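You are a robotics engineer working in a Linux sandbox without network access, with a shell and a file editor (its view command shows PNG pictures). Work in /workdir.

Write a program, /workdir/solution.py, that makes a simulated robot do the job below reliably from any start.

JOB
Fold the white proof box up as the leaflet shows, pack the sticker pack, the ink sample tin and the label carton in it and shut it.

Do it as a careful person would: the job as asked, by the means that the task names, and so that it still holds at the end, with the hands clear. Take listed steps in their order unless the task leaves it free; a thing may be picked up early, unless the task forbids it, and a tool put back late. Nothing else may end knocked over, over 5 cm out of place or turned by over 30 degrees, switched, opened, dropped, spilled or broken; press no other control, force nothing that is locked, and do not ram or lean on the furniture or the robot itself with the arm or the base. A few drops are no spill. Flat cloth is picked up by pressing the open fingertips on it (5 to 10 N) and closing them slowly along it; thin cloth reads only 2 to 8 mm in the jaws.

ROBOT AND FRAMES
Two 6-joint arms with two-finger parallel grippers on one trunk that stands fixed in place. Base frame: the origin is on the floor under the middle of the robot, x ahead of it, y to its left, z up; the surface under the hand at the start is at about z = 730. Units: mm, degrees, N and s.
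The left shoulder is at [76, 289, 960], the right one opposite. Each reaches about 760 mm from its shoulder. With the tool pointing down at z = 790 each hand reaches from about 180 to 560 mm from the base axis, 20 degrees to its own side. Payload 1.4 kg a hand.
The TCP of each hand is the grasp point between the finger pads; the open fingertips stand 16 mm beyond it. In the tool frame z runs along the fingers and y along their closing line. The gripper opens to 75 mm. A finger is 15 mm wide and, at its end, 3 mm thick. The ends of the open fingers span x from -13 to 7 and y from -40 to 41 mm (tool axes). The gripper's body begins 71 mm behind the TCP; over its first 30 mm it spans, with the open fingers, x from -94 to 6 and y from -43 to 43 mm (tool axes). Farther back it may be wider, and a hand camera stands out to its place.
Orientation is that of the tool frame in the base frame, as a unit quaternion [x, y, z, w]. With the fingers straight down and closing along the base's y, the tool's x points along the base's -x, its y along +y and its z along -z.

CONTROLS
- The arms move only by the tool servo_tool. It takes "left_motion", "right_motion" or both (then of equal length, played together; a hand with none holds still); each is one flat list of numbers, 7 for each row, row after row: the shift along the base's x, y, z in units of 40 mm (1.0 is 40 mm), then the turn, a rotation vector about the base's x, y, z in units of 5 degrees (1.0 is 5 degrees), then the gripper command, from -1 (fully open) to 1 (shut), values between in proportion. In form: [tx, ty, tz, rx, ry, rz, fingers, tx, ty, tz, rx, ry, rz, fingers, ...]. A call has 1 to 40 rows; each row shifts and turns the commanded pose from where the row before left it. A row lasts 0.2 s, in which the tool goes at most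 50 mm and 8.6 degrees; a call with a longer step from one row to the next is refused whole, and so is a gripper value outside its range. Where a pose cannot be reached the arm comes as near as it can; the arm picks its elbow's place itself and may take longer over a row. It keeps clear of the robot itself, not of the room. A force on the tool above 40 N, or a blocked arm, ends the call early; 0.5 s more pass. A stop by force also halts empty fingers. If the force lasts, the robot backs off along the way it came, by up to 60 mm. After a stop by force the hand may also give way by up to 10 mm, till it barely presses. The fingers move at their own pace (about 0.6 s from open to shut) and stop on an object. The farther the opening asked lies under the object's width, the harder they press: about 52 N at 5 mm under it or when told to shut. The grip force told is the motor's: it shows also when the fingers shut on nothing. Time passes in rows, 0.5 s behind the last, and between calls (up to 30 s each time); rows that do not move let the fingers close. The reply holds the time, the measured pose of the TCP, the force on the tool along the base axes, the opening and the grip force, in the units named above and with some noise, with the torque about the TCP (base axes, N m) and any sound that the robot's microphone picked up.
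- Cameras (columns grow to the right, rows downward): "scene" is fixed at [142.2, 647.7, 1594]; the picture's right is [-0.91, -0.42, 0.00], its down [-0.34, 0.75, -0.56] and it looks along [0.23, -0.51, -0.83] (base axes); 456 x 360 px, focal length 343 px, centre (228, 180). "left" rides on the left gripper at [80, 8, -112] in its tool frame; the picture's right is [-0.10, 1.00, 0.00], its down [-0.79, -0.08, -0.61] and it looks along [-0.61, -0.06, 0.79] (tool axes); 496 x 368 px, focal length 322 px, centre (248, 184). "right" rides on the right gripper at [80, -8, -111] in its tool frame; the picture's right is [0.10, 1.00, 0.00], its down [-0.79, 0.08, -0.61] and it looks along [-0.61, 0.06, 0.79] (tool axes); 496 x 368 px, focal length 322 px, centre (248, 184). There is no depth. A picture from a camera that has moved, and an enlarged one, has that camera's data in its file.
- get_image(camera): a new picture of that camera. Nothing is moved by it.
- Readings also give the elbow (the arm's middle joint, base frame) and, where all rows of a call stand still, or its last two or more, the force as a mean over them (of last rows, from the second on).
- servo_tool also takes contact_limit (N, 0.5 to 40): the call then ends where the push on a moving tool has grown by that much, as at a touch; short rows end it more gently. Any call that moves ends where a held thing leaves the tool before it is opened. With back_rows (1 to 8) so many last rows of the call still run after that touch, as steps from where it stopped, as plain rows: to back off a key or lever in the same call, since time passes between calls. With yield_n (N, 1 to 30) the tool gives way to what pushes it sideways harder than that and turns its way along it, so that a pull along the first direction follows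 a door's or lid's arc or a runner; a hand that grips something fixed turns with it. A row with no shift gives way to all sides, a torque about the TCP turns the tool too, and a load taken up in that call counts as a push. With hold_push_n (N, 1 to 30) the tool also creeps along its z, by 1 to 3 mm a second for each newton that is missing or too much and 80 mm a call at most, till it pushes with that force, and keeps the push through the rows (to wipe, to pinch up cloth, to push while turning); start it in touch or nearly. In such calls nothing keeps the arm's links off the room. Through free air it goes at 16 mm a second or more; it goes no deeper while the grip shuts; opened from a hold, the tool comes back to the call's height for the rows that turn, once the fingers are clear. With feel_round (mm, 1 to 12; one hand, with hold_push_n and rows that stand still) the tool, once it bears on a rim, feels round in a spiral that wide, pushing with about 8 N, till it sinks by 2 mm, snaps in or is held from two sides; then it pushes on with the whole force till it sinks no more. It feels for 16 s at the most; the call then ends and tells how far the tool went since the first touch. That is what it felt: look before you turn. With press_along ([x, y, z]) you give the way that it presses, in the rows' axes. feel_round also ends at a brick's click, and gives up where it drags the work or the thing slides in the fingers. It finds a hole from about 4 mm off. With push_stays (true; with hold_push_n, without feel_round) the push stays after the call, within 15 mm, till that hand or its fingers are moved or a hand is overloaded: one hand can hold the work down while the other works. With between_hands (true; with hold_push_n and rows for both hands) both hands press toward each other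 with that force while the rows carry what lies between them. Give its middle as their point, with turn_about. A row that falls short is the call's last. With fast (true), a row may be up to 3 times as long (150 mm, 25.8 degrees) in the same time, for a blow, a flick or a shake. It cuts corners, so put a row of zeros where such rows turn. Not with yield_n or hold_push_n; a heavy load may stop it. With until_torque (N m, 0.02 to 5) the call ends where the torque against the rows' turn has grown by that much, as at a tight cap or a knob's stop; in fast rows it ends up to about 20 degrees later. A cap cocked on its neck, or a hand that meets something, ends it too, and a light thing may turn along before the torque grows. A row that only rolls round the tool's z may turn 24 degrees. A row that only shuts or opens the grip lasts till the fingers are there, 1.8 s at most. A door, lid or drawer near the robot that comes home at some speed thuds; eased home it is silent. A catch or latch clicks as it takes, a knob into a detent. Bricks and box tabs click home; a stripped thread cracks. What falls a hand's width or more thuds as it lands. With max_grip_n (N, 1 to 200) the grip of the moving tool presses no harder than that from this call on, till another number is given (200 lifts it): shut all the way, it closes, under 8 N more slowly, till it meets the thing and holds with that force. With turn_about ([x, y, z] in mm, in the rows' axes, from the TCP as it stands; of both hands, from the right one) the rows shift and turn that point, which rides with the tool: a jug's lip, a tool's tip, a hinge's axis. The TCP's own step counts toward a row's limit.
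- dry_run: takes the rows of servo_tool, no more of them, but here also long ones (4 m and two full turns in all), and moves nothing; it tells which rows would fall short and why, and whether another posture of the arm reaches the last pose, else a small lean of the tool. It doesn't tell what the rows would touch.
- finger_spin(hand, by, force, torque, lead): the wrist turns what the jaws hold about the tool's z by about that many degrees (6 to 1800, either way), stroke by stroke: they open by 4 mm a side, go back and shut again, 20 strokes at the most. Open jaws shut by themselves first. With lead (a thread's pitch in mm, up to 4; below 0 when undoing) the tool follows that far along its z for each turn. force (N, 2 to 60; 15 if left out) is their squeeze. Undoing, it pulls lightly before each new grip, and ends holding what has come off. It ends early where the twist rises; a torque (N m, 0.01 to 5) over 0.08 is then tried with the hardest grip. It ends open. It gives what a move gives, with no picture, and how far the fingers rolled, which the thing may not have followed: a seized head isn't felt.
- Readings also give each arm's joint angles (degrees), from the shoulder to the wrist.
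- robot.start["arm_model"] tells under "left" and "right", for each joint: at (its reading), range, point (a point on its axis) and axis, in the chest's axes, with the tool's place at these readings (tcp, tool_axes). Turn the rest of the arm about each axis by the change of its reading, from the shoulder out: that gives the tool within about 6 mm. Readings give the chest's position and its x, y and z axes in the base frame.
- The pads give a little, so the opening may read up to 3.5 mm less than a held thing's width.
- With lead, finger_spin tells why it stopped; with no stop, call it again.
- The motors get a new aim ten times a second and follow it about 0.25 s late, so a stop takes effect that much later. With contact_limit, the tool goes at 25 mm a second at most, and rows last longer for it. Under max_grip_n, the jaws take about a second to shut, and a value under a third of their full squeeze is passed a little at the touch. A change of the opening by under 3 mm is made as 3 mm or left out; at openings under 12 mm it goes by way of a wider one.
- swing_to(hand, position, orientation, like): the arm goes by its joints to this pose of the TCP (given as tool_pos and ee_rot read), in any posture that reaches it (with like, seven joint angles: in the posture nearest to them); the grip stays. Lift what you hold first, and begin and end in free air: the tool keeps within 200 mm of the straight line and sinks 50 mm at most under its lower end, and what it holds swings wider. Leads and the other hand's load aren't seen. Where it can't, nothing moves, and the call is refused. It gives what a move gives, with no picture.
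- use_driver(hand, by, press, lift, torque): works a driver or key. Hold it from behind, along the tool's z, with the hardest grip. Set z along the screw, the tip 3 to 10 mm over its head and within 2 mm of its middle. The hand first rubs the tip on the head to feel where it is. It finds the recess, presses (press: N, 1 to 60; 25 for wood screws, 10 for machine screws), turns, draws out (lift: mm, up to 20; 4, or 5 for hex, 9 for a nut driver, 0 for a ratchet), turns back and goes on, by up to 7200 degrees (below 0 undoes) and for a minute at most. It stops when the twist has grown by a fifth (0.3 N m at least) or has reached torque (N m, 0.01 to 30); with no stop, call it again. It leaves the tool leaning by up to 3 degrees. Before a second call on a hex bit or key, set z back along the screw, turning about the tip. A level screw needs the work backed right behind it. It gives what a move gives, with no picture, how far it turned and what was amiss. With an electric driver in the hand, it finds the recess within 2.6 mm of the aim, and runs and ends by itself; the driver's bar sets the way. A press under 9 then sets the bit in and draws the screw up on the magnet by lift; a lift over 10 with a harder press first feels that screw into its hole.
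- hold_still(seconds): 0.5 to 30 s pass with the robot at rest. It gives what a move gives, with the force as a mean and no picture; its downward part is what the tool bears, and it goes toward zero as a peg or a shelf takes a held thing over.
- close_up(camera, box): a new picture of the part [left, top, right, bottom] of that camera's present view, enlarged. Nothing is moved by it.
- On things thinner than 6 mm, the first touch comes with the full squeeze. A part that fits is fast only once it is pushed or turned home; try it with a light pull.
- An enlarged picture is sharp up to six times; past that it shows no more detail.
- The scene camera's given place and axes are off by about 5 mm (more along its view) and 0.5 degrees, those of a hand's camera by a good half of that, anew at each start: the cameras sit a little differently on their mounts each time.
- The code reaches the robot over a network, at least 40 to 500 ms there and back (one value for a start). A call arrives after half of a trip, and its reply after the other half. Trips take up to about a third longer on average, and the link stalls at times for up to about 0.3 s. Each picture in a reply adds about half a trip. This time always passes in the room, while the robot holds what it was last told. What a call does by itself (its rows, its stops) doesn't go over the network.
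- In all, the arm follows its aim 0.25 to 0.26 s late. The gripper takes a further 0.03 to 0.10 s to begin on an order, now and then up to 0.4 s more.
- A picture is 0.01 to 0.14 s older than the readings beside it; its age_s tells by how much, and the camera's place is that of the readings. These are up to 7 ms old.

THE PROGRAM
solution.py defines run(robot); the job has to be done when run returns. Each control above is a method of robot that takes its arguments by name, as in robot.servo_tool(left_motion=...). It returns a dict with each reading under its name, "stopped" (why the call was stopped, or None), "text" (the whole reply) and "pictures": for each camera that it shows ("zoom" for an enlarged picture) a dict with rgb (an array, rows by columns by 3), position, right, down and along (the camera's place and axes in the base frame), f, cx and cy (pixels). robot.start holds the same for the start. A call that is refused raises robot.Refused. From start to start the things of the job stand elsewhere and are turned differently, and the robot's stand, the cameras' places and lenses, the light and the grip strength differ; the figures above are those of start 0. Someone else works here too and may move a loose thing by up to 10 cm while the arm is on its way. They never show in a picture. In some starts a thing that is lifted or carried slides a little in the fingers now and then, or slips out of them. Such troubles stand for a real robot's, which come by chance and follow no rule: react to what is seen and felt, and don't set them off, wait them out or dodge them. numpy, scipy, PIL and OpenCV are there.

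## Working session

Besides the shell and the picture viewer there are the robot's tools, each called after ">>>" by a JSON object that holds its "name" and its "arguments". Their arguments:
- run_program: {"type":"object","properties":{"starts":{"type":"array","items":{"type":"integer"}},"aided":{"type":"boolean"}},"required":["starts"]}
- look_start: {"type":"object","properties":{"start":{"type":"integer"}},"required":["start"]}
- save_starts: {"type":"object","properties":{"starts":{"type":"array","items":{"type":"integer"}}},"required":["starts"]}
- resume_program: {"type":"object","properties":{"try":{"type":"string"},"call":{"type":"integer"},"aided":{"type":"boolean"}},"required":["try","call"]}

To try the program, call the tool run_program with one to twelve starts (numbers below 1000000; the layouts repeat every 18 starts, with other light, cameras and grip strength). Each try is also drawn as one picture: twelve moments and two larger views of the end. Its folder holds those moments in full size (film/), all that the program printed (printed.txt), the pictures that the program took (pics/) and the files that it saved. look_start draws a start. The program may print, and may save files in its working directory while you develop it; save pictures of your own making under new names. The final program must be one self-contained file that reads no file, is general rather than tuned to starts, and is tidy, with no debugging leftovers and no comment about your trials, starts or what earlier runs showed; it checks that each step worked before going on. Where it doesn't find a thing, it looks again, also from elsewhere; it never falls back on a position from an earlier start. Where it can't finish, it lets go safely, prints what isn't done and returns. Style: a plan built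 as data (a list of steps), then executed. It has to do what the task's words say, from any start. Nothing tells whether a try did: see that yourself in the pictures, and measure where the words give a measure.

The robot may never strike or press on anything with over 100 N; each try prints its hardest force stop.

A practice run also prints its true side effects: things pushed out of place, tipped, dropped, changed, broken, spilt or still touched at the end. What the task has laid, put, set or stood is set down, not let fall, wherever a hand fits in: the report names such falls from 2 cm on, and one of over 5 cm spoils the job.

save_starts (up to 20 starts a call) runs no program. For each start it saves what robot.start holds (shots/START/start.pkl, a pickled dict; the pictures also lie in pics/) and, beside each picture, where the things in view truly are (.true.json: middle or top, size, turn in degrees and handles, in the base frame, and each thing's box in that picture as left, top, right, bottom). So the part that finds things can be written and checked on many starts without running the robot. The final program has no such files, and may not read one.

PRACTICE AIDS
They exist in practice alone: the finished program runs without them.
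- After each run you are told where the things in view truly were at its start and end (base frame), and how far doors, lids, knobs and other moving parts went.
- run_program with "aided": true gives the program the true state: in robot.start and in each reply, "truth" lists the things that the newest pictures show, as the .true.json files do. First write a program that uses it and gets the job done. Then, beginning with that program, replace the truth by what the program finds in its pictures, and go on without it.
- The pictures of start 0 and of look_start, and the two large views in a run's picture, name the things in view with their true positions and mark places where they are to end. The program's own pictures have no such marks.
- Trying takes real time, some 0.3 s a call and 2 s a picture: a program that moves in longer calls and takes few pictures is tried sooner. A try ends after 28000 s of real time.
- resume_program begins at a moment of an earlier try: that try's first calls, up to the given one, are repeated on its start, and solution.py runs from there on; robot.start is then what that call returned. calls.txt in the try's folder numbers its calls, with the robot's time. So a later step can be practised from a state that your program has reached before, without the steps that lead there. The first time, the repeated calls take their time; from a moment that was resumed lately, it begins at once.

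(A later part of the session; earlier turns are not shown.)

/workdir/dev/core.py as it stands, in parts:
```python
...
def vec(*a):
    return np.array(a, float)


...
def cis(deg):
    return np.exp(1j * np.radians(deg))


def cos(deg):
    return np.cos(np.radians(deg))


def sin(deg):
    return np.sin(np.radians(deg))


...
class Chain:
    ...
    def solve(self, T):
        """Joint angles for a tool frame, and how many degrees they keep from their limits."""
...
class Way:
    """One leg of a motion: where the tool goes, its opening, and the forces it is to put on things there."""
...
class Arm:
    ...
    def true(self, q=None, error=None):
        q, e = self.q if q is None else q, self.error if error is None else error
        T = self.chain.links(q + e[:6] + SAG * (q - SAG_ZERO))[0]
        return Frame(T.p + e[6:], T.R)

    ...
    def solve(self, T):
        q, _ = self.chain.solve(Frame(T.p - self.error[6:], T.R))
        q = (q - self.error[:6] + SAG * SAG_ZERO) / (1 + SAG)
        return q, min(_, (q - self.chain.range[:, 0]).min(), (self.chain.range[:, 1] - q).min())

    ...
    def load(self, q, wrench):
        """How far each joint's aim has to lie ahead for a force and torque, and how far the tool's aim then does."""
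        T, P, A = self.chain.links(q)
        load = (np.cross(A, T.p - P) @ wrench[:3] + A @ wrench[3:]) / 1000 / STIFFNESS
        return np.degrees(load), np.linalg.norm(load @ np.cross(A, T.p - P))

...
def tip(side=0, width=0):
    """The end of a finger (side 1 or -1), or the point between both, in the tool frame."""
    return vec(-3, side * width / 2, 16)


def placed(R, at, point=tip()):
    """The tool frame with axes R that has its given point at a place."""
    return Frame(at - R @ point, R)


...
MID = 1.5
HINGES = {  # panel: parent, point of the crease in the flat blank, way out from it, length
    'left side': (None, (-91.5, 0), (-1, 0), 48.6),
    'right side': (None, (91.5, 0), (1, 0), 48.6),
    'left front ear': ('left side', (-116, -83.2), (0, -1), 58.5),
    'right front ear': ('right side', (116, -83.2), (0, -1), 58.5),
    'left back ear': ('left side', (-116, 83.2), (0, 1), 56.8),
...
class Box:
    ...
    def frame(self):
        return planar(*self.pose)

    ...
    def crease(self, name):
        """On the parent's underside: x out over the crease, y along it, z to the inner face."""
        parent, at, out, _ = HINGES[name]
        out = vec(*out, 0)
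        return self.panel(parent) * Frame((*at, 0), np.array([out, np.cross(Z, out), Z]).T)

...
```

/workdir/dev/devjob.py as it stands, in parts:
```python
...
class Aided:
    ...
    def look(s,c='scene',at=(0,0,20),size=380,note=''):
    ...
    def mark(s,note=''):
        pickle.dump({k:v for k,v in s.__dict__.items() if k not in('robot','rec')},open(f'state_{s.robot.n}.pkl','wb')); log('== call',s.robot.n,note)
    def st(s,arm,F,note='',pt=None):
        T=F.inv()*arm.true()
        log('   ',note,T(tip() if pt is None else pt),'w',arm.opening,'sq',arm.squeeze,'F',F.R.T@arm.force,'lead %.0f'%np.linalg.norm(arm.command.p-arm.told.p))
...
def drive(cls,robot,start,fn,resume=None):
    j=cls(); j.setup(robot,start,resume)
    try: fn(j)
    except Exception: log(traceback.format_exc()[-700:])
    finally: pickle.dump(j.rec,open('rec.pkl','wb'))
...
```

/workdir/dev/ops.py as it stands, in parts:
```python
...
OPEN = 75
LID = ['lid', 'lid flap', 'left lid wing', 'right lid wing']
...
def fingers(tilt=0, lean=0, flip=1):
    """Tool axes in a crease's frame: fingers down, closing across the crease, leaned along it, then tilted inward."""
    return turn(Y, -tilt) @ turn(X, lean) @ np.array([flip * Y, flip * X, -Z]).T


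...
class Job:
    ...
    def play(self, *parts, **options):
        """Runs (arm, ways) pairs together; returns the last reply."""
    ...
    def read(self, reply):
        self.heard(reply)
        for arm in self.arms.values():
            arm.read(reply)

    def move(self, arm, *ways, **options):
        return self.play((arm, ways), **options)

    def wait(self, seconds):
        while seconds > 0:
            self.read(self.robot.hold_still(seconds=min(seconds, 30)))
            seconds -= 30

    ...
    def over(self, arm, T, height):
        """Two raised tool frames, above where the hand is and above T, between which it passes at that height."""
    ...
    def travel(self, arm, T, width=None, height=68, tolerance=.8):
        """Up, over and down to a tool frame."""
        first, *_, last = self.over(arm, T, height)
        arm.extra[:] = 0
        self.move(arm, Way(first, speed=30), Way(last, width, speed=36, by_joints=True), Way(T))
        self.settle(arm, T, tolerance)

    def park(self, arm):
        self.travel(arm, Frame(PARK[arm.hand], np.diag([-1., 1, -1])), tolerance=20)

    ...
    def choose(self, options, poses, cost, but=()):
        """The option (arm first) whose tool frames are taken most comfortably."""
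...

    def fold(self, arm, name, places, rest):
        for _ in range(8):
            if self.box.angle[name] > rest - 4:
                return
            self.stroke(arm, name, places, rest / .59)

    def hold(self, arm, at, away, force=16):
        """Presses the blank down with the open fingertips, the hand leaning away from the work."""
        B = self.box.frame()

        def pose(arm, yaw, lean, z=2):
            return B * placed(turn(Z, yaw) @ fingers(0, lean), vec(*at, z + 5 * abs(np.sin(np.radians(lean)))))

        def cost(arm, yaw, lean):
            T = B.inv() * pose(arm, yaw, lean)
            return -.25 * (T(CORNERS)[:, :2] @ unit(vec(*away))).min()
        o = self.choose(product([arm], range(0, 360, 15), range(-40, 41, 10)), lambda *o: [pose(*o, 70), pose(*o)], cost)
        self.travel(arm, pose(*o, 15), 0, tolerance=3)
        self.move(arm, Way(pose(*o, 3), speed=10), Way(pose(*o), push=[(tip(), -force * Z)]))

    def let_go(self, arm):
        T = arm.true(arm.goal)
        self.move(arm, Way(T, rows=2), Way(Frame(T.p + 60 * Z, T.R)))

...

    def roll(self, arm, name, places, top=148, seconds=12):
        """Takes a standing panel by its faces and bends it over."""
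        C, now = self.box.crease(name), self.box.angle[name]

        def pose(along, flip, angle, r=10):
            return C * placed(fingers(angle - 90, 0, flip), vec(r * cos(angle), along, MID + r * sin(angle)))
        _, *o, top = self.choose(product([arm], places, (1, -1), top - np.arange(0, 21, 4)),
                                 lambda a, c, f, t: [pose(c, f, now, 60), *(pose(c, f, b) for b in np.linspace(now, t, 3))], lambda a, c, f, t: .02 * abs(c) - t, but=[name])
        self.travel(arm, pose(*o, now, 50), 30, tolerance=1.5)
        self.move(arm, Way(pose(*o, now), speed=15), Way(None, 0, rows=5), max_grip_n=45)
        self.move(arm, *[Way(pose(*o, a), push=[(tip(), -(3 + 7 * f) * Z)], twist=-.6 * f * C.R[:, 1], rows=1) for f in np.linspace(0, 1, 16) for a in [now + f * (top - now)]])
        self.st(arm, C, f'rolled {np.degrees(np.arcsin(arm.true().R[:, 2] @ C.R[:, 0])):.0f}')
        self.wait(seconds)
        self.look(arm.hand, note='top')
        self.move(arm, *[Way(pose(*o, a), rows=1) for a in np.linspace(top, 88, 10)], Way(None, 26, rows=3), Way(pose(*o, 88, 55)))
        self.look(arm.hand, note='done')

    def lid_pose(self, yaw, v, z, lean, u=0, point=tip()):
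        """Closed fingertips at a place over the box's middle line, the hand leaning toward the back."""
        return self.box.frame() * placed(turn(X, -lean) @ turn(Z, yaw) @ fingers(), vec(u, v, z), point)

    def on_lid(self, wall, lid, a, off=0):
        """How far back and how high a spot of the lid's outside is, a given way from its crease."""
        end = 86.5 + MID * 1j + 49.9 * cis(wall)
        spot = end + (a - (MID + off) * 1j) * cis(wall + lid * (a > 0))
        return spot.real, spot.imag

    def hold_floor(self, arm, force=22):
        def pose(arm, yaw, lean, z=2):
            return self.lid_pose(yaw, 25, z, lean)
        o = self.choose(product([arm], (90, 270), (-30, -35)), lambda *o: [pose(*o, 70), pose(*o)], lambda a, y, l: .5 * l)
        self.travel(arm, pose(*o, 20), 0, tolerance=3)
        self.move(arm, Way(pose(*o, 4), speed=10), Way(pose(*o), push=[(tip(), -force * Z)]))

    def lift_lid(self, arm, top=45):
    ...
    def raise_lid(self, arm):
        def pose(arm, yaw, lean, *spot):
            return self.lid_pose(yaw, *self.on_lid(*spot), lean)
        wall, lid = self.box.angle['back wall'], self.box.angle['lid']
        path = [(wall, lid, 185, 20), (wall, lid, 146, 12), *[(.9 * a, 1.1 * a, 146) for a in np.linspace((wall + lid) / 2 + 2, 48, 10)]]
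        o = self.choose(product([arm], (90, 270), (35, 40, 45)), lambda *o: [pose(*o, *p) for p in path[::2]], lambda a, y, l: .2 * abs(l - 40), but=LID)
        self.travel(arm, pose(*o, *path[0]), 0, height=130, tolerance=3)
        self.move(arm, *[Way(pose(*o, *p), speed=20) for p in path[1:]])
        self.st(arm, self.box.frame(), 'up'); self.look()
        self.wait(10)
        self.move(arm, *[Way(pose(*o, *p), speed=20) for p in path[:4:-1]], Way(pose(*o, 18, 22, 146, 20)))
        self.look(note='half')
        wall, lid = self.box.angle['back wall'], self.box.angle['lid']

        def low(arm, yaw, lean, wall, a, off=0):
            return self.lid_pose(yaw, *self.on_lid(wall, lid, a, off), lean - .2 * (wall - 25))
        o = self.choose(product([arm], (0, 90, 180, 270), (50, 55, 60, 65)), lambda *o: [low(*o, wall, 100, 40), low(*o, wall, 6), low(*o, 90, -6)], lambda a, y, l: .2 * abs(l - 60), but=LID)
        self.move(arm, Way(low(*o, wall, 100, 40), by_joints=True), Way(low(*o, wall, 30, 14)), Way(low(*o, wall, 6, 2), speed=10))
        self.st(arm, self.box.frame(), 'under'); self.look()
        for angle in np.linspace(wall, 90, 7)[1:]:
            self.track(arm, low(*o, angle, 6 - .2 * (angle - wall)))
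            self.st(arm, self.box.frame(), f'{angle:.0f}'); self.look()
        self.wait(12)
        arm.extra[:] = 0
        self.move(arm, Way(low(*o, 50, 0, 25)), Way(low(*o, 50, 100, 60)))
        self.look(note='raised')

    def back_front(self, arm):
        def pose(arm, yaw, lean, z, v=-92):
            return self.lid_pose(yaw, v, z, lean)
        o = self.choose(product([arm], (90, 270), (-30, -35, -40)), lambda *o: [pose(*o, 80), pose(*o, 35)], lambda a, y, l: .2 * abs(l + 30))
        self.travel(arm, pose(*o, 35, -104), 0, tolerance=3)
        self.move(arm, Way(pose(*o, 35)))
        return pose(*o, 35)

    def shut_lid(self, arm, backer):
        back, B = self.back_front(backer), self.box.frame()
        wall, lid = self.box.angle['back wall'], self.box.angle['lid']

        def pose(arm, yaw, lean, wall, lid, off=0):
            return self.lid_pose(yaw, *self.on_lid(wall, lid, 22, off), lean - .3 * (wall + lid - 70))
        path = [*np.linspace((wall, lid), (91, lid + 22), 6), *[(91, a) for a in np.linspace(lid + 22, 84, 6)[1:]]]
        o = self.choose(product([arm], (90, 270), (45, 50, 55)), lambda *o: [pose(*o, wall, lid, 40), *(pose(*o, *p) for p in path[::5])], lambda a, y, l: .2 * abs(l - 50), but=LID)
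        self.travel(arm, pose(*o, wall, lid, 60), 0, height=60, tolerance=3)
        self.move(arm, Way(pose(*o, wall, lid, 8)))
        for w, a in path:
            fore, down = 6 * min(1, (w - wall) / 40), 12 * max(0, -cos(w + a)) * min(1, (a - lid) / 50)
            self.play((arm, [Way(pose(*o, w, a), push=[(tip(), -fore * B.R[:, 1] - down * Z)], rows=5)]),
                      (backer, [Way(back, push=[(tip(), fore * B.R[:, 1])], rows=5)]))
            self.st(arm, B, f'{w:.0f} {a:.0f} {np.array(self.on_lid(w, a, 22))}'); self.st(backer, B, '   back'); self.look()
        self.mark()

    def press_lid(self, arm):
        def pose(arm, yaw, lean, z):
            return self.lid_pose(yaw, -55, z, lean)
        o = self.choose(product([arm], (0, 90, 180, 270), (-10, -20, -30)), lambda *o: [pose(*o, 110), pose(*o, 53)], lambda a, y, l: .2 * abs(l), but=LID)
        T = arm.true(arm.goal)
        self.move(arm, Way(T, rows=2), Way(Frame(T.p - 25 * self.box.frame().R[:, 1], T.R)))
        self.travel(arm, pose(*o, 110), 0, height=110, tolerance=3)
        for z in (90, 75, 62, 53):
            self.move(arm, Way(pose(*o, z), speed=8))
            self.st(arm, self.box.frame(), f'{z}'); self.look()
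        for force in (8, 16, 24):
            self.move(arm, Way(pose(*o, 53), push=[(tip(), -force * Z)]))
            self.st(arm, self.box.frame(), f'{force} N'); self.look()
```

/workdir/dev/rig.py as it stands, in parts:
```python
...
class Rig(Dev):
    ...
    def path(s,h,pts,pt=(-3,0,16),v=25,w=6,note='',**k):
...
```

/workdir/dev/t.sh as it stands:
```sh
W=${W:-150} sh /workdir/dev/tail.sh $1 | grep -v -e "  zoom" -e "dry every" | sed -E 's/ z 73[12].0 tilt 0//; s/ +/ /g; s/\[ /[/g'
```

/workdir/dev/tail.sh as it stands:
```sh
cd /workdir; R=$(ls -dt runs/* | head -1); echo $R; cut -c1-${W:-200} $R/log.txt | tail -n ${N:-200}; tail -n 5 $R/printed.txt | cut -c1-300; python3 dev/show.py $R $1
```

```bash
cd /workdir; cp dev/ops.py dev/old/ops_068.py; python3 - <<'E'
s=open('dev/ops.py').read()
new='''    def ratchet(self, arm, name, places, top, press=16):
        """One finger holds the blank down inside the crease, the other bites the panel's edge, and the hand tips over."""
        C, length, now = self.box.crease(name), HINGES[name][3], max(0, self.box.angle[name])
        first, last = (length * cis(a) + 8 for a in (now, top))
        w, tilt = first.real, np.angle(last / first, True)

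        def pose(along, flip, w, tilt, z=2):
            return C * placed(fingers(tilt, 0, flip), vec(-8, along, z), tip(-flip, w))

        def cost(arm, along, flip, most):
            lead = arm.load(arm.solve(pose(along, flip, length, 25))[0], vec(0, 0, -20, 0, 0, 0))[1]
            return .02 * abs(along) + .05 * lead - .8 * most
        _, *o, most = self.choose(product([arm], places, (1, -1), {min(tilt, t) for t in (52, 46, 40)}),
                                  lambda a, c, f, m: [pose(c, f, w + 8, 0, 60), *(pose(c, f, w, t) for t in (0, m / 2, m))], cost, but=[name])
        flip = o[1]

        def way(w, tilt, ask, down, edge, pull, **k):
            return Way(pose(*o, w, tilt), ask, [(tip(-flip, w), -down * Z), (tip(flip, w), edge * Z - pull * C.R[:, 0])], **k)
        self.travel(arm, pose(*o, w + 9, -3, 14 + length * sin(now)), w + 9, tolerance=1.2)
        self.move(arm, Way(pose(*o, w + 9, -3, 4), speed=12), way(w + 9, -3, w + 9, press - 2, -6, 0))
        self.move(arm, *[way(w, -3, w - 22, press - 2, -6, 3, rows=3)] * 2, max_grip_n=14)
        self.st(arm, C, f'pinch {w:.0f}', tip(-flip, arm.opening))
        held = np.clip(arm.opening, w - 8, w + 4)
        self.move(arm, *[way(held, t, w - 22, press + d, e, p, rows=2) for t, d, e, p in ((3, 2, 2, 4), (9, 1, 3, 4), (18, 0, 4, 3))], max_grip_n=14)
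        self.st(arm, C, 'mid', tip(-flip, arm.opening))
        self.move(arm, *[way(held - .1 * (t - 18), t, w - 22, press - 1, 4, 2, rows=2) for t in np.linspace(18, most, 5)[1:]], max_grip_n=12)
        self.st(arm, C, f'top {most:.0f}', tip(-flip, arm.opening))
        self.wait(6)
        self.look(arm.hand, note='top')
        w = min(arm.opening + 25, OPEN)
        self.move(arm, way(w, most, w, press, 0, 0, rows=3), way(w, 4, w, press, 0, 0, speed=24), Way(pose(*o, w, 4, 4)), Way(pose(*o, w, 4, 16 + length)), max_grip_n=45)
        self.look(arm.hand, note='done')

'''
s=s.replace("    def fold(self",new+"    def fold(self")
old=s[s.index("    def fold(self"):s.index("    def hold(self")]
s=s.replace(old,'''    def fold(self, arm, name, places, rest):
        for _ in range(8):
            now = self.box.angle[name]
            if now > rest - 4:
                return
            if now < 46:
                self.ratchet(arm, name, places, rest / .59)
            else:
                self.roll(arm, name, places, rest / .59)

''')
old=s[s.index("    def roll(self"):s.index("    def lid_pose")]
s=s.replace(old,'''    def roll(self, arm, name, places, top=148, seconds=12):
        """Takes a standing panel by its faces and bends it over."""
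        C, now = self.box.crease(name), self.box.angle[name]
        start, end = max(now, 75), min(88, .59 * top + 8)

        def pose(along, flip, angle, r=10):
            return C * placed(fingers(angle - 90, 0, flip), vec(r * cos(angle), along, MID + r * sin(angle)))
        _, *o, top = self.choose(product([arm], places, (1, -1), top - np.arange(0, 21, 4)),
                                 lambda a, c, f, t: [pose(c, f, start, 60), *(pose(c, f, b) for b in np.linspace(start, t, 3))], lambda a, c, f, t: .02 * abs(c) - t, but=[name])
        w = 26 + 2 * HINGES[name][3] * sin(start - now)
        self.travel(arm, pose(*o, start, 55), w, tolerance=1.5)
        self.move(arm, Way(pose(*o, start, 10 + w / 2 * cos(start)), speed=15), Way(pose(*o, start), 0, rows=6), max_grip_n=45)
        self.st(arm, C, 'shut')
        self.move(arm, *[Way(pose(*o, a), push=[(tip(), -(3 + 7 * f) * Z)], twist=-.6 * f * C.R[:, 1], rows=1) for f in np.linspace(0, 1, 16) for a in [start + f * (top - start)]])
        self.st(arm, C, f'rolled {np.degrees(np.arcsin(arm.true().R[:, 2] @ C.R[:, 0])):.0f}')
        self.wait(seconds)
        self.look(arm.hand, note='top')
        self.move(arm, *[Way(pose(*o, a), rows=1) for a in np.linspace(top, end, 10)], Way(None, 30, rows=3), Way(pose(*o, end, 60)))
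        self.look(arm.hand, note='done')

''')
s=s.replace("return self.lid_pose(yaw, 25, z, lean)","return self.lid_pose(yaw, -15, z, lean)").replace("(90, 270), (-30, -35)), lambda *o: [pose(*o, 70), pose(*o)]","(90, 270), (-20, -25)), lambda *o: [pose(*o, 70), pose(*o)]")
s=s.replace("np.linspace((wall + lid) / 2 + 2, 48, 10)","np.linspace((wall + lid) / 2 + 2, 55, 10)")
open('dev/ops.py','w').write(s)
E
cat > solution.py <<'E'
import sys
sys.path.insert(0,'/workdir/dev')
from devjob import *
def run(robot): drive(J,robot,13,go,('058_start13',343))
def go(j):
    L,R=j.arms['left'],j.arms['right']; M='M' in type(j.robot.r).__name__
    j.park(R)
    j.roll(L,'right lid wing',(-20,0,20),144); j.mark()
    if M: j.ratchet(L,'lid flap',(-20,0,20),110); j.box.angle.update({'lid flap':50}); j.roll(L,'lid flap',(-20,0,20),110);j.box.angle.update({'lid flap':65})
    j.fold(L,'lid flap',(-20,0,20),66); j.mark()
    j.hold_floor(R); j.mark()
    j.lift_lid(L); j.mark()
    if M: j.box.angle.update({'lid':8,'back wall':4})
    j.raise_lid(L); j.let_go(R); j.mark()
E
python3 dev/mock.py 13 | grep -v dry | uniq | tail -22; grep -B3 -A3 "call 343" runs/058_start13/log.txt | cut -c1-150
```

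```text
== call 352 
   choose 12 left (20, 1, 52)
   choose 12 left (0, 1, np.int64(110))
== call 370 
   choose 11.7 right (90, -20)
== call 373 
   choose 8.9 left (-1,)
== call 381 
why (90, 35) ik,room,trunk,other [-6.6 66.  25.9 61.5] [0 0 0 5]
why (90, 40) ik,room,trunk,other [-19.6  58.4  20.7  62.4] [0 0 0 5]
why (90, 45) ik,room,trunk,other [-23.2  50.5  19.2  63.1] [0 0 0 5]
why (270, 45) ik,room,trunk,other [-24.1  50.5  28.6  65.9] [5 0 0 5]
why (270, 40) ik,room,trunk,other [-28.5  58.4  31.3  65.2] [5 0 0 5]
why (270, 35) ik,room,trunk,other [-32.7  66.   33.6  64.3] [5 0 0 5]
Traceback (most recent call last):
  File "/workdir/dev/devjob.py", line 54, in drive
  File "/workdir/solution.py", line 14, in go
  File "/workdir/dev/ops.py", line 406, in raise_lid
  File "/workdir/dev/devjob.py", line 81, in choose
  File "/workdir/dev/ops.py", line 145, in choose
core.Trouble: out of reach

  pic13  [363.9 180.3  -7.4] z 732.0 tilt 0 LW=151
  pic14 top [363.9 180.3  -7.4] z 732.0 tilt 0 
  pic15 done [363.9 180.   -7.4] z 732.0 tilt 0 LW=90
== call 343 
   dry every row is in reach
   choose 10.1 left (20, 1, 52)
    pinch [-6.1 20.7 -1. ] w 47.0 sq 9.3 F [ 4.  -1.1 19.4] M [14. 26.  7.]
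```

```bash
cd /workdir; sed -i "s/    j.hold_floor(R); j.mark()/    j.slide_box(R,(385,115,-3)); j.box.pose=vec(385,115,-3) if M else j.box.pose; j.hold_floor(R); j.mark()/" solution.py; python3 dev/mock.py 13 | grep -v dry | uniq | tail -9
```

```text
why (180, 50) ik,room,trunk,other [ 14.5 -40.7  27.2  41.8] [0 0 0 2]
 last):
  File "/workdir/dev/devjob.py", line 54, in drive
  File "/workdir/solution.py", line 14, in go
  File "/workdir/dev/ops.py", line 417, in raise_lid
  File "/workdir/dev/devjob.py", line 81, in choose
  File "/workdir/dev/ops.py", line 145, in choose
core.Trouble: out of reach
```

>>> {"name": "resume_program", "arguments": {"try": "058_start13", "call": 343, "aided": true}}

```text
start 13: the program ran to its end; ended at 961 s after 145 calls; force stops 1, the hardest at 41 N; side effects: proof box lid is still touched; picture: runs/069_start13/film.png
truly, at the start (base frame, mm): white proof box middle [362.0, 59.0, 731.0], turned -11.0 degrees; sticker pack middle [306.0, -268.0, 749.0], turned -82.0 degrees; white proof box inside top [362.0, 61.0, 733.0], turned -11.0 degrees; ink sample tin middle [394.0, -265.0, 753.0], turned -85.0 degrees; label carton middle [483.0, -249.0, 752.0], turned -89.0 degrees; white proof box left side middle [247.0, 81.0, 731.0], turned to 0.0 degrees (shut 90.0, open 0.0); proofs board middle [398.0, -260.0, 737.0], turned -85.0 degrees; white proof box left front ear middle [226.0, -29.0, 731.0], turned to -0.0 degrees (shut 90.0, open 0.0); white proof box front wall middle [340.0, -51.0, 731.0], turned to -0.0 degrees (shut 90.0, open 0.0); white proof box inner wall middle [330.0, -106.0, 731.0], turned to -0.0 degrees (shut 90.0, open 0.0); white proof box wall top middle [335.0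, -79.0, 731.0], turned to -0.0 degrees (shut 90.0, open 0.0); white proof box left back ear middle [269.0, 190.0, 731.0], turned to 0.0 degrees (shut 90.0, open 0.0); white proof box back wall middle [383.0, 169.0, 731.0], turned to -0.0 degrees (shut 90.0, open 0.0); white proof box right side middle [476.0, 37.0, 731.0], turned to 0.0 degrees (shut 90.0, open 0.0); white proof box right front ear middle [455.0, -74.0, 731.0], turned to -0.0 degrees (shut 90.0, open 0.0); white proof box right back ear middle [497.0, 146.0, 731.0], turned to 0.0 degrees (shut 90.0, open 0.0)
truly, at the end (base frame, mm): white proof box middle [383.0, -13.0, 731.0], turned 0.0 degrees; sticker pack middle [306.0, -268.0, 749.0], turned -82.0 degrees; white proof box inside top [383.0, -11.0, 733.0], turned 0.0 degrees; ink sample tin middle [394.0, -265.0, 753.0], turned -85.0 degrees; label carton middle [483.0, -249.0, 752.0], turned -89.0 degrees; white proof box lid flap middle [382.0, 216.0, 903.0], turned to 64.9 degrees (shut 90.0, open 0.0); white proof box lid middle [382.0, 165.0, 826.0], turned to -4.0 degrees (shut 90.0, open 0.0); white proof box right lid wing middle [470.0, 154.0, 842.0], turned to 86.3 degrees (shut 90.0, open 0.0); white proof box left lid wing middle [295.0, 154.0, 842.0], turned to 89.5 degrees (shut 90.0, open 0.0); white proof box back wall middle [382.0, 90.0, 750.0], turned to 48.6 degrees (shut 90.0, open 0.0); white proof box right back ear middle [446.0, 72.0, 757.0], turned to 86.2 degrees (shut 90.0, open 0.0); white proof box left back ear middle [318.0, 72.0, 757.0], turned to 86.2 degrees (shut 90.0, open 0.0); white proof box right side middle [474.0, -13.0, 757.0], turned to 89.1 degrees (shut 90.0, open 0.0); white proof box left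 side middle [291.0, -13.0, 757.0], turned to 89.2 degrees (shut 90.0, open 0.0); white proof box wall top middle [383.0, -96.0, 782.0], turned to 89.7 degrees (shut 90.0, open 0.0); white proof box inner wall middle [383.0, -92.0, 757.0], turned to 89.5 degrees (shut 90.0, open 0.0)
truly, parts that move: white proof box left side turns from 90 (shut) to 0 (open) degrees: 0 at the start, 0 to 89.3 on the way, 89.2 at the end; white proof box left front ear turns from 90 (shut) to 0 (open) degrees: -0 at the start, -0 to -0 on the way, -0 at the end; white proof box front wall turns from 90 (shut) to 0 (open) degrees: -0 at the start, -0 to 89.4 on the way, 89.4 at the end; white proof box inner wall turns from 90 (shut) to 0 (open) degrees: -0 at the start, -0 to 89.5 on the way, 89.5 at the end; white proof box wall top turns from 90 (shut) to 0 (open) degrees: -0 at the start, -0 to 89.9 on the way, 89.7 at the end; white proof box left back ear turns from 90 (shut) to 0 (open) degrees: 0 at the start, 0 to 108.6 on the way, 86.2 at the end; white proof box back wall turns from 90 (shut) to 0 (open) degrees: -0 at the start, -0 to 91.3 on the way, 48.6 at the end; white proof box right side turns from 90 (shut) to 0 (open) degrees: 0 at the start, 0 to 89.4 on the way, 89.1 at the end
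```

```bash
cd /workdir; sh dev/t.sh
```

```text
runs/069_start13
 choose 12 left (-20, 1, np.int64(144))
 shut [1.6 -21.1 10.5] w 2.2 sq 51.5 F [0.6 0.2 2.9] lead 6
 rolled 52 [-15.4 -22.2 -2.8] w 2.2 sq 52.4 F [2.5 0.3 6.8] lead 59
 pic0 top [364.3 179.4 -7.9] RW=145
 pic1 done [367.9 181.3 -7.4] RW=86
== call 352 
 choose 12 left (20, 1, 52)
 pinch 49 [-9.6 21.8 -1.2] w 49.3 sq 13.5 F [6.7 -1.2 19.5] lead 57
 mid [-8. 21.4 1.3] w 33.6 sq 0.1 F [4.4 -1.3 6.8] lead 35
 top 52 [-7.9 21.4 2.8] w 26.6 sq 0.0 F [3.3 -0.5 8. ] lead 40
 pic2 top [368.1 179.2 -7.1] FL=6
 pic3 done [368.1 179.2 -7.1] 
 choose 12 left (20, 1, 52)
 pinch 48 [-6.4 19.5 -1.4] w 45.4 sq 14.0 F [4.5 0.2 19.6] lead 59
 mid [-3.4 18.8 1. ] w 27.5 sq 0.1 F [3.2 -1.8 9.2] lead 37
 top 52 [-5.2 18.6 2.5] w 27.2 sq 0.0 F [3.9 0.2 9.1] lead 44
 pic4 top [366.9 175. -7.4] FL=7
 pic5 done [366.9 175. -7.4] FL=5
 choose 12 left (20, 1, 52)
 pinch 49 [-6.3 20. -1.3] w 47.0 sq 13.9 F [4.3 -1.6 19.3] lead 56
 mid [-3.8 20.7 1.1] w 29.4 sq 0.1 F [1.9 0.3 6.7] lead 35
 top 52 [-4. 20.1 2.7] w 25.9 sq 0.0 F [4.5 0.1 8.8] lead 40
 pic6 top [367. 172.9 -7.1] FL=8
 pic7 done [367. 172.6 -7.1] 
 choose 12 left (20, 1, 52)
 pinch 48 [-8.2 21.6 -1.7] w 48.6 sq 8.5 F [3.5 -2.4 20.6] lead 59
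 mid [-3.7 20.5 1.1] w 38.4 sq 12.4 F [2.5 -0.9 9.5] lead 40
 top 52 [-5.3 20.4 2.5] w 37.8 sq 8.1 F [3.6 -1. 9.5] lead 48
 pic8 top [366.3 169.3 -7.4] FL=55
 pic9 done [366.3 169.3 -7.4] FL=25
 choose 12 left (20, 1, 52)
 pinch 45 [-5.7 18.2 -1.2] w 41.0 sq 12.1 F [2.7 0. 19.4] lead 57
 mid [-3.3 17. 1.5] w 34.6 sq 10.1 F [4.2 -2.3 9.7] lead 41
 top 52 [-4.2 17.4 8.5] w 25.9 sq 8.8 F [-0.4 0.9 12.4] lead 49
 pic10 top [365.9 168.3 -7.4] FL=92
 pic11 done [366. 164.9 -7.1] FL=53
 choose 12 left (0, 1, np.float64(111.86440677966102))
 shut [-2.9 -0.4 18. ] w 2.6 sq 33.5 F [3.5 -5.1 3.1] lead 9
 rolled 21 [-13.3 1.7 17.2] w 2.2 sq 51.4 F [-5.9 -0.3 16.6] lead 30
 pic12 top [363.9 157. -7.4] FL=110
 pic13 done [364.1 167.4 -7.6] FL=65
== call 425 
 choose 12 right (150, -30)
 slid [-6.8 -2.8 0.1] w 74.6 sq 0.0 F [-2.6 4.2 11.9] lead 116
 pic14 slid [378.1 131.7 -4.5] 
 choose 12 right (90, -20)
== call 434 
 choose 12 left (-1,)
 lift [1.7 235.3 150.6] w 2.6 sq 18.2 F [1.1 0.6 -2.9] lead 10
 pic15 [378. 132. -5.] BW=24 LID=25 FL=69
 pic16 lifted [378. 132. -4.] BW=6 LID=9 FL=65
== call 442 
 choose 9.8 left (90, 35)
 up [-2.1 72.8 177.7] w 0.0 sq 0.1 F [3.9 1.7 1.2] lead 7
 pic17 [378. 131. -5.] BW=50 LID=58 LBE=86 RBE=86
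 pic18 half [378. 131. -5.] BW=22 LID=29 LBE=85 RBE=85
 choose 5.5 left (180, 50)
 under [4.6 151. 29.7] w 0.0 sq 0.1 F [0.6 8.2 2.1] lead 15
 pic19 [378. 131. -5.] LID=31 FL=90
 33 [4.9 135.2 34.8] w 0.0 sq 0.0 F [0.3 12.2 6.4] lead 40
 pic20 [378. 121. -5.] BW=29 LID=26 FL=91
 45 [2.2 128.6 38.1] w 0.0 sq 0.0 F [1.4 16.5 7.6] lead 45
 pic21 [376. 108. -5.] BW=34 LID=24
 56 [1.1 112.7 48.1] w 0.0 sq 0.1 F [1.7 8.3 13.8] lead 51
 pic22 [375. 104. -5.] BW=91 LID=-39 FL=97 LBE=91 RBE=91
 67 [2.3 104.7 53.7] w 0.0 sq 0.0 F [1.5 14.2 22.9] lead 76
 pic23 [375. 104. -5.] LID=-32 FL=94 LBE=94 RBE=94
 79 [3.1 99.1 52.3] w 0.0 sq 0.0 F [-3.1 16.5 33.2] lead 88
 pic24 [375. 104. -5.] LID=-28 LBE=109 RBE=109
 !! 480 stopped in row 1 (left hand): the force on the tool passed its limit at 41 N (the readings are from after the stop); the commanded pose is no
 90 [-1.3 88.8 39. ] w 0.0 sq 0.0 F [0.8 1.2 -0.8] lead 14
 pic25 [359. 6. -8.] BW=45 LID=-7 FL=75 LBE=86 RBE=86
 pic26 raised [359. 2. -9.] z 736.0 tilt 3 BW=51 LID=0 FL=65 LBE=86
== call 488 
```

```bash
cd /workdir; python3 - <<'E'
s=open('dev/ops.py').read()
s=s.replace("product([arm], (0, 90, 180, 270), (50, 55, 60, 65))","product([arm], (90, 270), (45, 50, 55, 60, 65))")
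s=s[:s.index("    def back_front")]+'''    def back_front(self, arm):
        def pose(arm, yaw, lean, z, v=-90):
            return self.lid_pose(yaw, v, z, lean)
        o = self.choose(product([arm], (90, 270), (-45, -50, -55)), lambda *o: [pose(*o, 90), pose(*o, 40)], lambda a, y, l: .2 * abs(l + 50))
        self.travel(arm, pose(*o, 40, -104), 0, tolerance=3)
        self.move(arm, Way(pose(*o, 40)))
        return o[1:]

    def shut_lid(self, arm, backer):
        hand, B = self.back_front(backer), self.box.frame()
        wall, lid = self.box.angle['back wall'], self.box.angle['lid']

        def pose(arm, yaw, lean, wall, lid, off=0):
            return self.lid_pose(yaw, *self.on_lid(wall, lid, 20, off), lean - .3 * (wall + lid - 70))

        def front(v, z):
            return self.lid_pose(hand[0], v, z, hand[1])

        def on_flap(lid, flap, off=0):
            spot = complex(*self.on_lid(90, lid, 163.1, -MID)) + (24 - (MID + off) * 1j) * cis(90 + lid + flap)
            return front(spot.real, spot.imag)
        path = [*np.linspace((wall, lid), (90, lid + 22), 4), *[(90, a) for a in np.linspace(lid + 22, 64, 3)[1:]]]
        o = self.choose(product([arm], (90, 270), (45, 50, 55)), lambda *o: [pose(*o, wall, lid, 40), *(pose(*o, *p) for p in path[::2])], lambda a, y, l: .2 * abs(l - 50), but=LID)
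        self.travel(arm, pose(*o, wall, lid, 60), 0, height=60, tolerance=3)
        self.move(arm, Way(pose(*o, wall, lid, 8)))
        for w, a in path:
            fore, down = 4 * min(1, (w - wall) / 40), 6 * max(0, -cos(w + a)) * min(1, (a - lid) / 50)
            self.play((arm, [Way(pose(*o, w, a), push=[(tip(), -fore * B.R[:, 1] - down * Z)], rows=5)]),
                      (backer, [Way(front(-90, 40), push=[(tip(), .5 * fore * B.R[:, 1])], rows=5)]))
            self.st(arm, B, f'{w:.0f} {a:.0f} {np.array(self.on_lid(w, a, 20))}'); self.look()
        lid, flap = self.box.angle['lid'], self.box.angle['lid flap']
        self.move(backer, Way(front(-115, 50)), Way(on_flap(lid, flap, 14)))
        self.st(backer, B, 'before'); self.look()
        self.mark()
        for a, f in ((lid, flap), (lid, flap + 12), (lid + 2, flap + 24), (72, 102), (76, 101), (80, 98)):
            fore = 8 * (f - flap) / (100 - flap)
            self.play((arm, [Way(pose(*o, 90, a), push=[(tip(), -(4 + fore) * B.R[:, 1] - (6 + fore) * Z)], rows=5)]),
                      (backer, [Way(on_flap(a, f), push=[(tip(), fore * B.R[:, 1])], rows=5)]))
            self.st(arm, B, f'{a:.0f} {f:.0f}'); self.st(backer, B, '   right'); self.look()
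        self.play((arm, [Way(pose(*o, 90, 80), push=[(tip(), -5 * B.R[:, 1] - 14 * Z)], rows=5)]), (backer, [Way(front(-110, 80), rows=5)]))
        self.look()
        self.mark()

    def press_lid(self, arm):
        def pose(arm, yaw, lean, z):
            return self.lid_pose(yaw, -55, z, lean)
        o = self.choose(product([arm], (0, 90, 180, 270), (-10, -20, -30)), lambda *o: [pose(*o, 110), pose(*o, 53)], lambda a, y, l: .2 * abs(l), but=LID)
        self.travel(arm, pose(*o, 100), 0, height=100, tolerance=3)
        for z in (75, 62, 53):
            self.move(arm, Way(pose(*o, z), speed=8))
            self.st(arm, self.box.frame(), f'{z}'); self.look()
        for force in (8, 14):
            self.move(arm, Way(pose(*o, 53), push=[(tip(), -force * Z)]))
            self.st(arm, self.box.frame(), f'{force} N'); self.look()
'''
open('dev/ops.py','w').write(s)
E
cat > solution.py <<'E'
import sys
sys.path.insert(0,'/workdir/dev')
from devjob import *
def run(robot): drive(J,robot,13,go,('069_start13',442))
def go(j):
    L,R=j.arms['left'],j.arms['right']; M='M' in type(j.robot.r).__name__
    if M: j.look=lambda *a,note='':j.box.angle.update({'half':{'lid':29,'back wall':22},'raised':{'lid':27,'back wall':46}}.get(note,{}))
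    j.raise_lid(L); j.let_go(R); j.mark()
    if M: j.look=lambda *a,note='':j.box.angle.update({'lid':66,'back wall':90})
    j.shut_lid(L,R)
    j.press_lid(R); j.mark(); j.wait(10); j.let_go(L); j.look(); j.let_go(R); j.let_go(R); j.look(); j.wait(30); j.look()
E
python3 dev/mock.py 13 | grep -v dry | uniq | tail -12
```

```text
   choose 9.8 left (90, 35)
   choose 11.3 left (90, 45)
Traceback (most recent call last):
  File "/workdir/dev/devjob.py", line 54, in drive
  File "/workdir/solution.py", line 8, in go
  File "/workdir/dev/devjob.py", line 45, in mark
AttributeError: Can't get local object 'go.<locals>.<lambda>'
```

```bash
cd /workdir; sed -i "s/if k not in('robot','rec')}/if k not in('robot','rec','look')}/" dev/devjob.py; sed -i "s/lambda a, y, l: .2 \* abs(l - 60), but=LID)/lambda a, y, l: -3 * l, but=LID)/" dev/ops.py; python3 dev/mock.py 13 | grep -v dry | uniq | tail -12
```

```text
   choose 9.8 left (90, 35)
   choose 5.8 left (90, 50)
== call 458 
   choose 12 right (90, -50)
   choose 12 left (90, 50)
== call 471 
== call 478 
   choose 12 right (90, -10)
== call 485 
```

>>> {"name": "resume_program", "arguments": {"try": "069_start13", "call": 442, "aided": true}}

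```text
start 13: the program ran to its end; ended at 1045 s after 99 calls; force stops 0; side effects: proof box flap is still touched; picture: runs/070_start13/film.png
truly, at the start (base frame, mm): white proof box middle [362.0, 59.0, 731.0], turned -11.0 degrees; sticker pack middle [306.0, -268.0, 749.0], turned -82.0 degrees; white proof box inside top [362.0, 61.0, 733.0], turned -11.0 degrees; ink sample tin middle [394.0, -265.0, 753.0], turned -85.0 degrees; label carton middle [483.0, -249.0, 752.0], turned -89.0 degrees; white proof box left side middle [247.0, 81.0, 731.0], turned to 0.0 degrees (shut 90.0, open 0.0); proofs board middle [398.0, -260.0, 737.0], turned -85.0 degrees; white proof box left front ear middle [226.0, -29.0, 731.0], turned to -0.0 degrees (shut 90.0, open 0.0); white proof box front wall middle [340.0, -51.0, 731.0], turned to -0.0 degrees (shut 90.0, open 0.0); white proof box inner wall middle [330.0, -106.0, 731.0], turned to -0.0 degrees (shut 90.0, open 0.0); white proof box wall top middle [335.0, -79.0, 731.0], turned to -0.0 degrees (shut 90.0, open 0.0); white proof box left back ear middle [269.0, 190.0, 731.0], turned to 0.0 degrees (shut 90.0, open 0.0); white proof box back wall middle [383.0, 169.0, 731.0], turned to -0.0 degrees (shut 90.0, open 0.0); white proof box right side middle [476.0, 37.0, 731.0], turned to 0.0 degrees (shut 90.0, open 0.0); white proof box right front ear middle [455.0, -74.0, 731.0], turned to -0.0 degrees (shut 90.0, open 0.0); white proof box right back ear middle [497.0, 146.0, 731.0], turned to 0.0 degrees (shut 90.0, open 0.0)
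truly, at the end (base frame, mm): white proof box middle [370.0, 37.0, 732.0], turned 5.0 degrees; sticker pack middle [306.0, -268.0, 749.0], turned -82.0 degrees; white proof box lid flap middle [374.0, -5.0, 900.0], turned to 16.5 degrees (shut 90.0, open 0.0); white proof box lid middle [367.0, 73.0, 836.0], turned to 58.4 degrees (shut 90.0, open 0.0); white proof box back wall middle [362.0, 128.0, 756.0], turned to 78.9 degrees (shut 90.0, open 0.0); white proof box left lid wing middle [282.0, 50.0, 824.0], turned to 89.5 degrees (shut 90.0, open 0.0); white proof box right lid wing middle [456.0, 66.0, 824.0], turned to 86.7 degrees (shut 90.0, open 0.0); white proof box wall top middle [378.0, -46.0, 782.0], turned to 89.7 degrees (shut 90.0, open 0.0); white proof box left side middle [279.0, 29.0, 757.0], turned to 89.2 degrees (shut 90.0, open 0.0); white proof box right side middle [462.0, 46.0, 757.0], turned to 89.2 degrees (shut 90.0, open 0.0); white proof box inner wall middle [378.0, -42.0, 757.0], turned to 89.5 degrees (shut 90.0, open 0.0); white proof box front wall middle [378.0, -49.0, 757.0], turned to 89.4 degrees (shut 90.0, open 0.0); proofs board middle [398.0, -260.0, 737.0], turned -85.0 degrees; box leaflet middle [733.0, 126.0, 863.0], turned -105.0 degrees
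truly, parts that move: white proof box left side turns from 90 (shut) to 0 (open) degrees: 0 at the start, 0 to 89.3 on the way, 89.2 at the end; white proof box left front ear turns from 90 (shut) to 0 (open) degrees: -0 at the start, -0 to -0 on the way, -0 at the end; white proof box front wall turns from 90 (shut) to 0 (open) degrees: -0 at the start, -0 to 89.5 on the way, 89.4 at the end; white proof box inner wall turns from 90 (shut) to 0 (open) degrees: -0 at the start, -0 to 89.5 on the way, 89.5 at the end; white proof box wall top turns from 90 (shut) to 0 (open) degrees: -0 at the start, -0 to 89.9 on the way, 89.7 at the end; white proof box left back ear turns from 90 (shut) to 0 (open) degrees: 0 at the start, 0 to 90.1 on the way, 88.8 at the end; white proof box back wall turns from 90 (shut) to 0 (open) degrees: -0 at the start, -0 to 90.5 on the way, 78.9 at the end; white proof box right side turns from 90 (shut) to 0 (open) degrees: 0 at the start, 0 to 89.4 on the way, 89.2 at the end
```

```bash
cd /workdir; sh dev/t.sh "[9,13,15,16,17,18,19,20,21,22,23,26,29,30,31]"
```

```text
runs/070_start13
 choose 9.8 left (90, 35)
 up [-1.2 75.6 174.7] w 0.0 sq 0.1 F [4.7 2.1 0.9] lead 9
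 pic0 [378. 131. -5.] BW=43 LID=65 LBE=86 RBE=86
 pic1 half [378. 131. -5.] BW=19 LID=33 LBE=85
 choose 3.8 left (90, 50)
 under [-4. 139.8 17.7] w 0.0 sq 0.1 F [1.5 2. -1. ] lead 6
 pic2 [378. 131. -5.] BW=23 LID=38
 30 [-1.9 132.6 28.2] w 0.0 sq 0.1 F [-1.5 0.1 -1. ] lead 10
 pic3 [378. 131. -5.] BW=29
 42 [-0.4 127. 35.8] w 0.0 sq 0.1 F [-1.3 3.6 -1. ] lead 17
 pic4 [378. 131. -5.] BW=38
 54 [2.8 116.1 40.8] w 0.0 sq 0.1 F [-2.8 2.5 1. ] lead 14
 pic5 [378. 131. -5.] BW=53 LID=39 LBE=87 RBE=87
 66 [2.4 104.9 43.8] w 0.0 sq 0.1 F [2.7 4.7 0.3] lead 17
 pic6 [378. 131. -5.] BW=66 LID=37 LBE=88 RBE=88
 78 [2.2 95.8 46.3] w 0.0 sq 0.0 F [-0.6 2.8 1.7] lead 18
 pic7 [378. 131. -5.] BW=78 LID=32 LBE=89 RBE=89
 90 [1.9 85.9 46.9] w 0.0 sq 0.2 F [-0.2 2.6 7.8] lead 26
 pic8 [378. 131. -5.] BW=90 LID=17 LBE=90 RBE=90
 pic9 raised [378. 131. -4.] BW=42 LID=31 FL=62 LBE=86 RBE=86
== call 486 
 choose 12 right (90, -50)
 choose 12 left (90, 50)
 42 31 [130.4 53.9] [0. 131.1 51.1] w 0.0 sq 0.0 F [1.4 1.4 -0.3] lead 5
 pic10 [378. 131. -4.] 
 58 39 [111.8 64. ] [0.2 109.2 64.4] w 0.0 sq 0.0 F [2.3 1.6 -1.3] lead 4
 pic11 [378. 130. -4.] BW=60 LID=33 LBE=87 RBE=87
 74 46 [91.4 67.6] [0.5 82.3 68.2] w 0.0 sq 0.0 F [3.1 1.9 -1.6] lead 5
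 pic12 [378. 129. -4.] BW=80 LID=39 LBE=89 RBE=89
 90 53 [71.4 64.6] [0.9 65.3 63.7] w 0.0 sq 0.0 F [1.7 3.2 0.8] lead 10
 pic13 [378. 129. -4.] BW=90 LID=51 LBE=90 RBE=90
 90 59 [70.2 63.1] [0.4 63.6 62.7] w 0.0 sq 0.1 F [1.2 3.3 0.2] lead 9
 pic14 [377. 128. -4.] LID=54
 90 64 [69.2 61.5] [0.1 60.2 61.4] w 0.0 sq 0.2 F [3.1 2.7 1.8] lead 8
 pic15 [377. 127. -4.] LID=59
 before [-2.7 -86.9 130.4] w 0.0 sq 8.0 F [1.3 -1. -2.6] lead 13
 pic16 [376. 123. -4.] LID=51
== call 506 
 59 62 [-0.7 57.8 63. ] w 0.0 sq 0.1 F [-0.6 2.6 7.1] lead 16
 right [-1.8 -85.2 122. ] w 0.0 sq 8.3 F [1.2 -0.1 0.3] lead 4
 pic17 [376. 123. -4.] LID=52 FL=68
 59 74 [-0.7 56.7 62.9] w 0.0 sq 0.1 F [0.2 5.4 10.6] lead 22
 right [-1.7 -80.6 117.6] w 0.0 sq 7.5 F [0.1 -2.9 0.6] lead 9
 pic18 [376. 122. -4.] FL=78
 61 86 [-1.9 50.3 63.4] w 0.0 sq 0.1 F [1.9 8.1 12.2] lead 25
 right [-2.1 -74.6 113.4] w 0.0 sq 7.9 F [2.3 -2. 0.5] lead 11
 pic19 [375. 116. -4.] LID=50 FL=96
 72 102 [-3.4 27.6 61.2] w 0.0 sq 0.3 F [0.6 8. 12.8] lead 27
 right [-1.2 -69.1 90.6] w 0.0 sq 8.1 F [-0. -2.5 0.5] lead 10
 pic20 [373. 95. -2.] LID=56 FL=142
 76 101 [-6.5 0.7 59.5] w 0.0 sq 0.0 F [3.6 5.7 10.8] lead 25
 right [4.5 -91.7 82.1] w 0.0 sq 8.3 F [0.7 -0.6 -0.8] lead 5
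 pic21 [374. 69. 2.] LID=62 FL=153
 80 98 [-9.2 -25.1 57.6] w 0.0 sq 0.5 F [2.7 4.9 8.8] lead 23
 right [6.4 -124.4 64.1] w 0.0 sq 7.8 F [-3.4 -2.7 -0.5] lead 8
 pic22 [371. 44. 5.] LID=68 FL=145
 pic23 [371. 39. 5.] LID=83 FL=60
== call 520 
 choose 12 right (90, -10)
 75 [0.2 -55.2 78.1] w 0.0 sq 7.4 F [0.2 -0.1 1.9] lead 9
 pic24 [371. 39. 5.] 
 62 [-1.2 -55.1 65.8] w 0.0 sq 8.2 F [-0.3 -0.8 0.4] lead 9
 pic25 [371. 39. 5.] FL=57
 53 [-1.1 -55.4 60.6] w 0.0 sq 8.3 F [1.9 -0.4 2.8] lead 13
 pic26 [371. 39. 5.] LID=85 FL=45
 8 N [-0.8 -57.2 51.9] w 0.0 sq 8.0 F [-0.4 0.1 7.5] lead 32
 pic27 [371. 39. 5.] LID=88 FL=10
 14 N [-1.8 -57.2 49.1] w 0.0 sq 7.9 F [-1.1 -0. 13.5] lead 51
 pic28 [371. 39. 5.] LID=89 FL=-4
== call 533 
 pic29 [370. 39. 5.] FL=-13
 pic30 [370. 37. 5.] BW=80 LID=59 FL=15 RW=87 LBE=89 RBE=89
 pic31 [370. 37. 5.] FL=16
```

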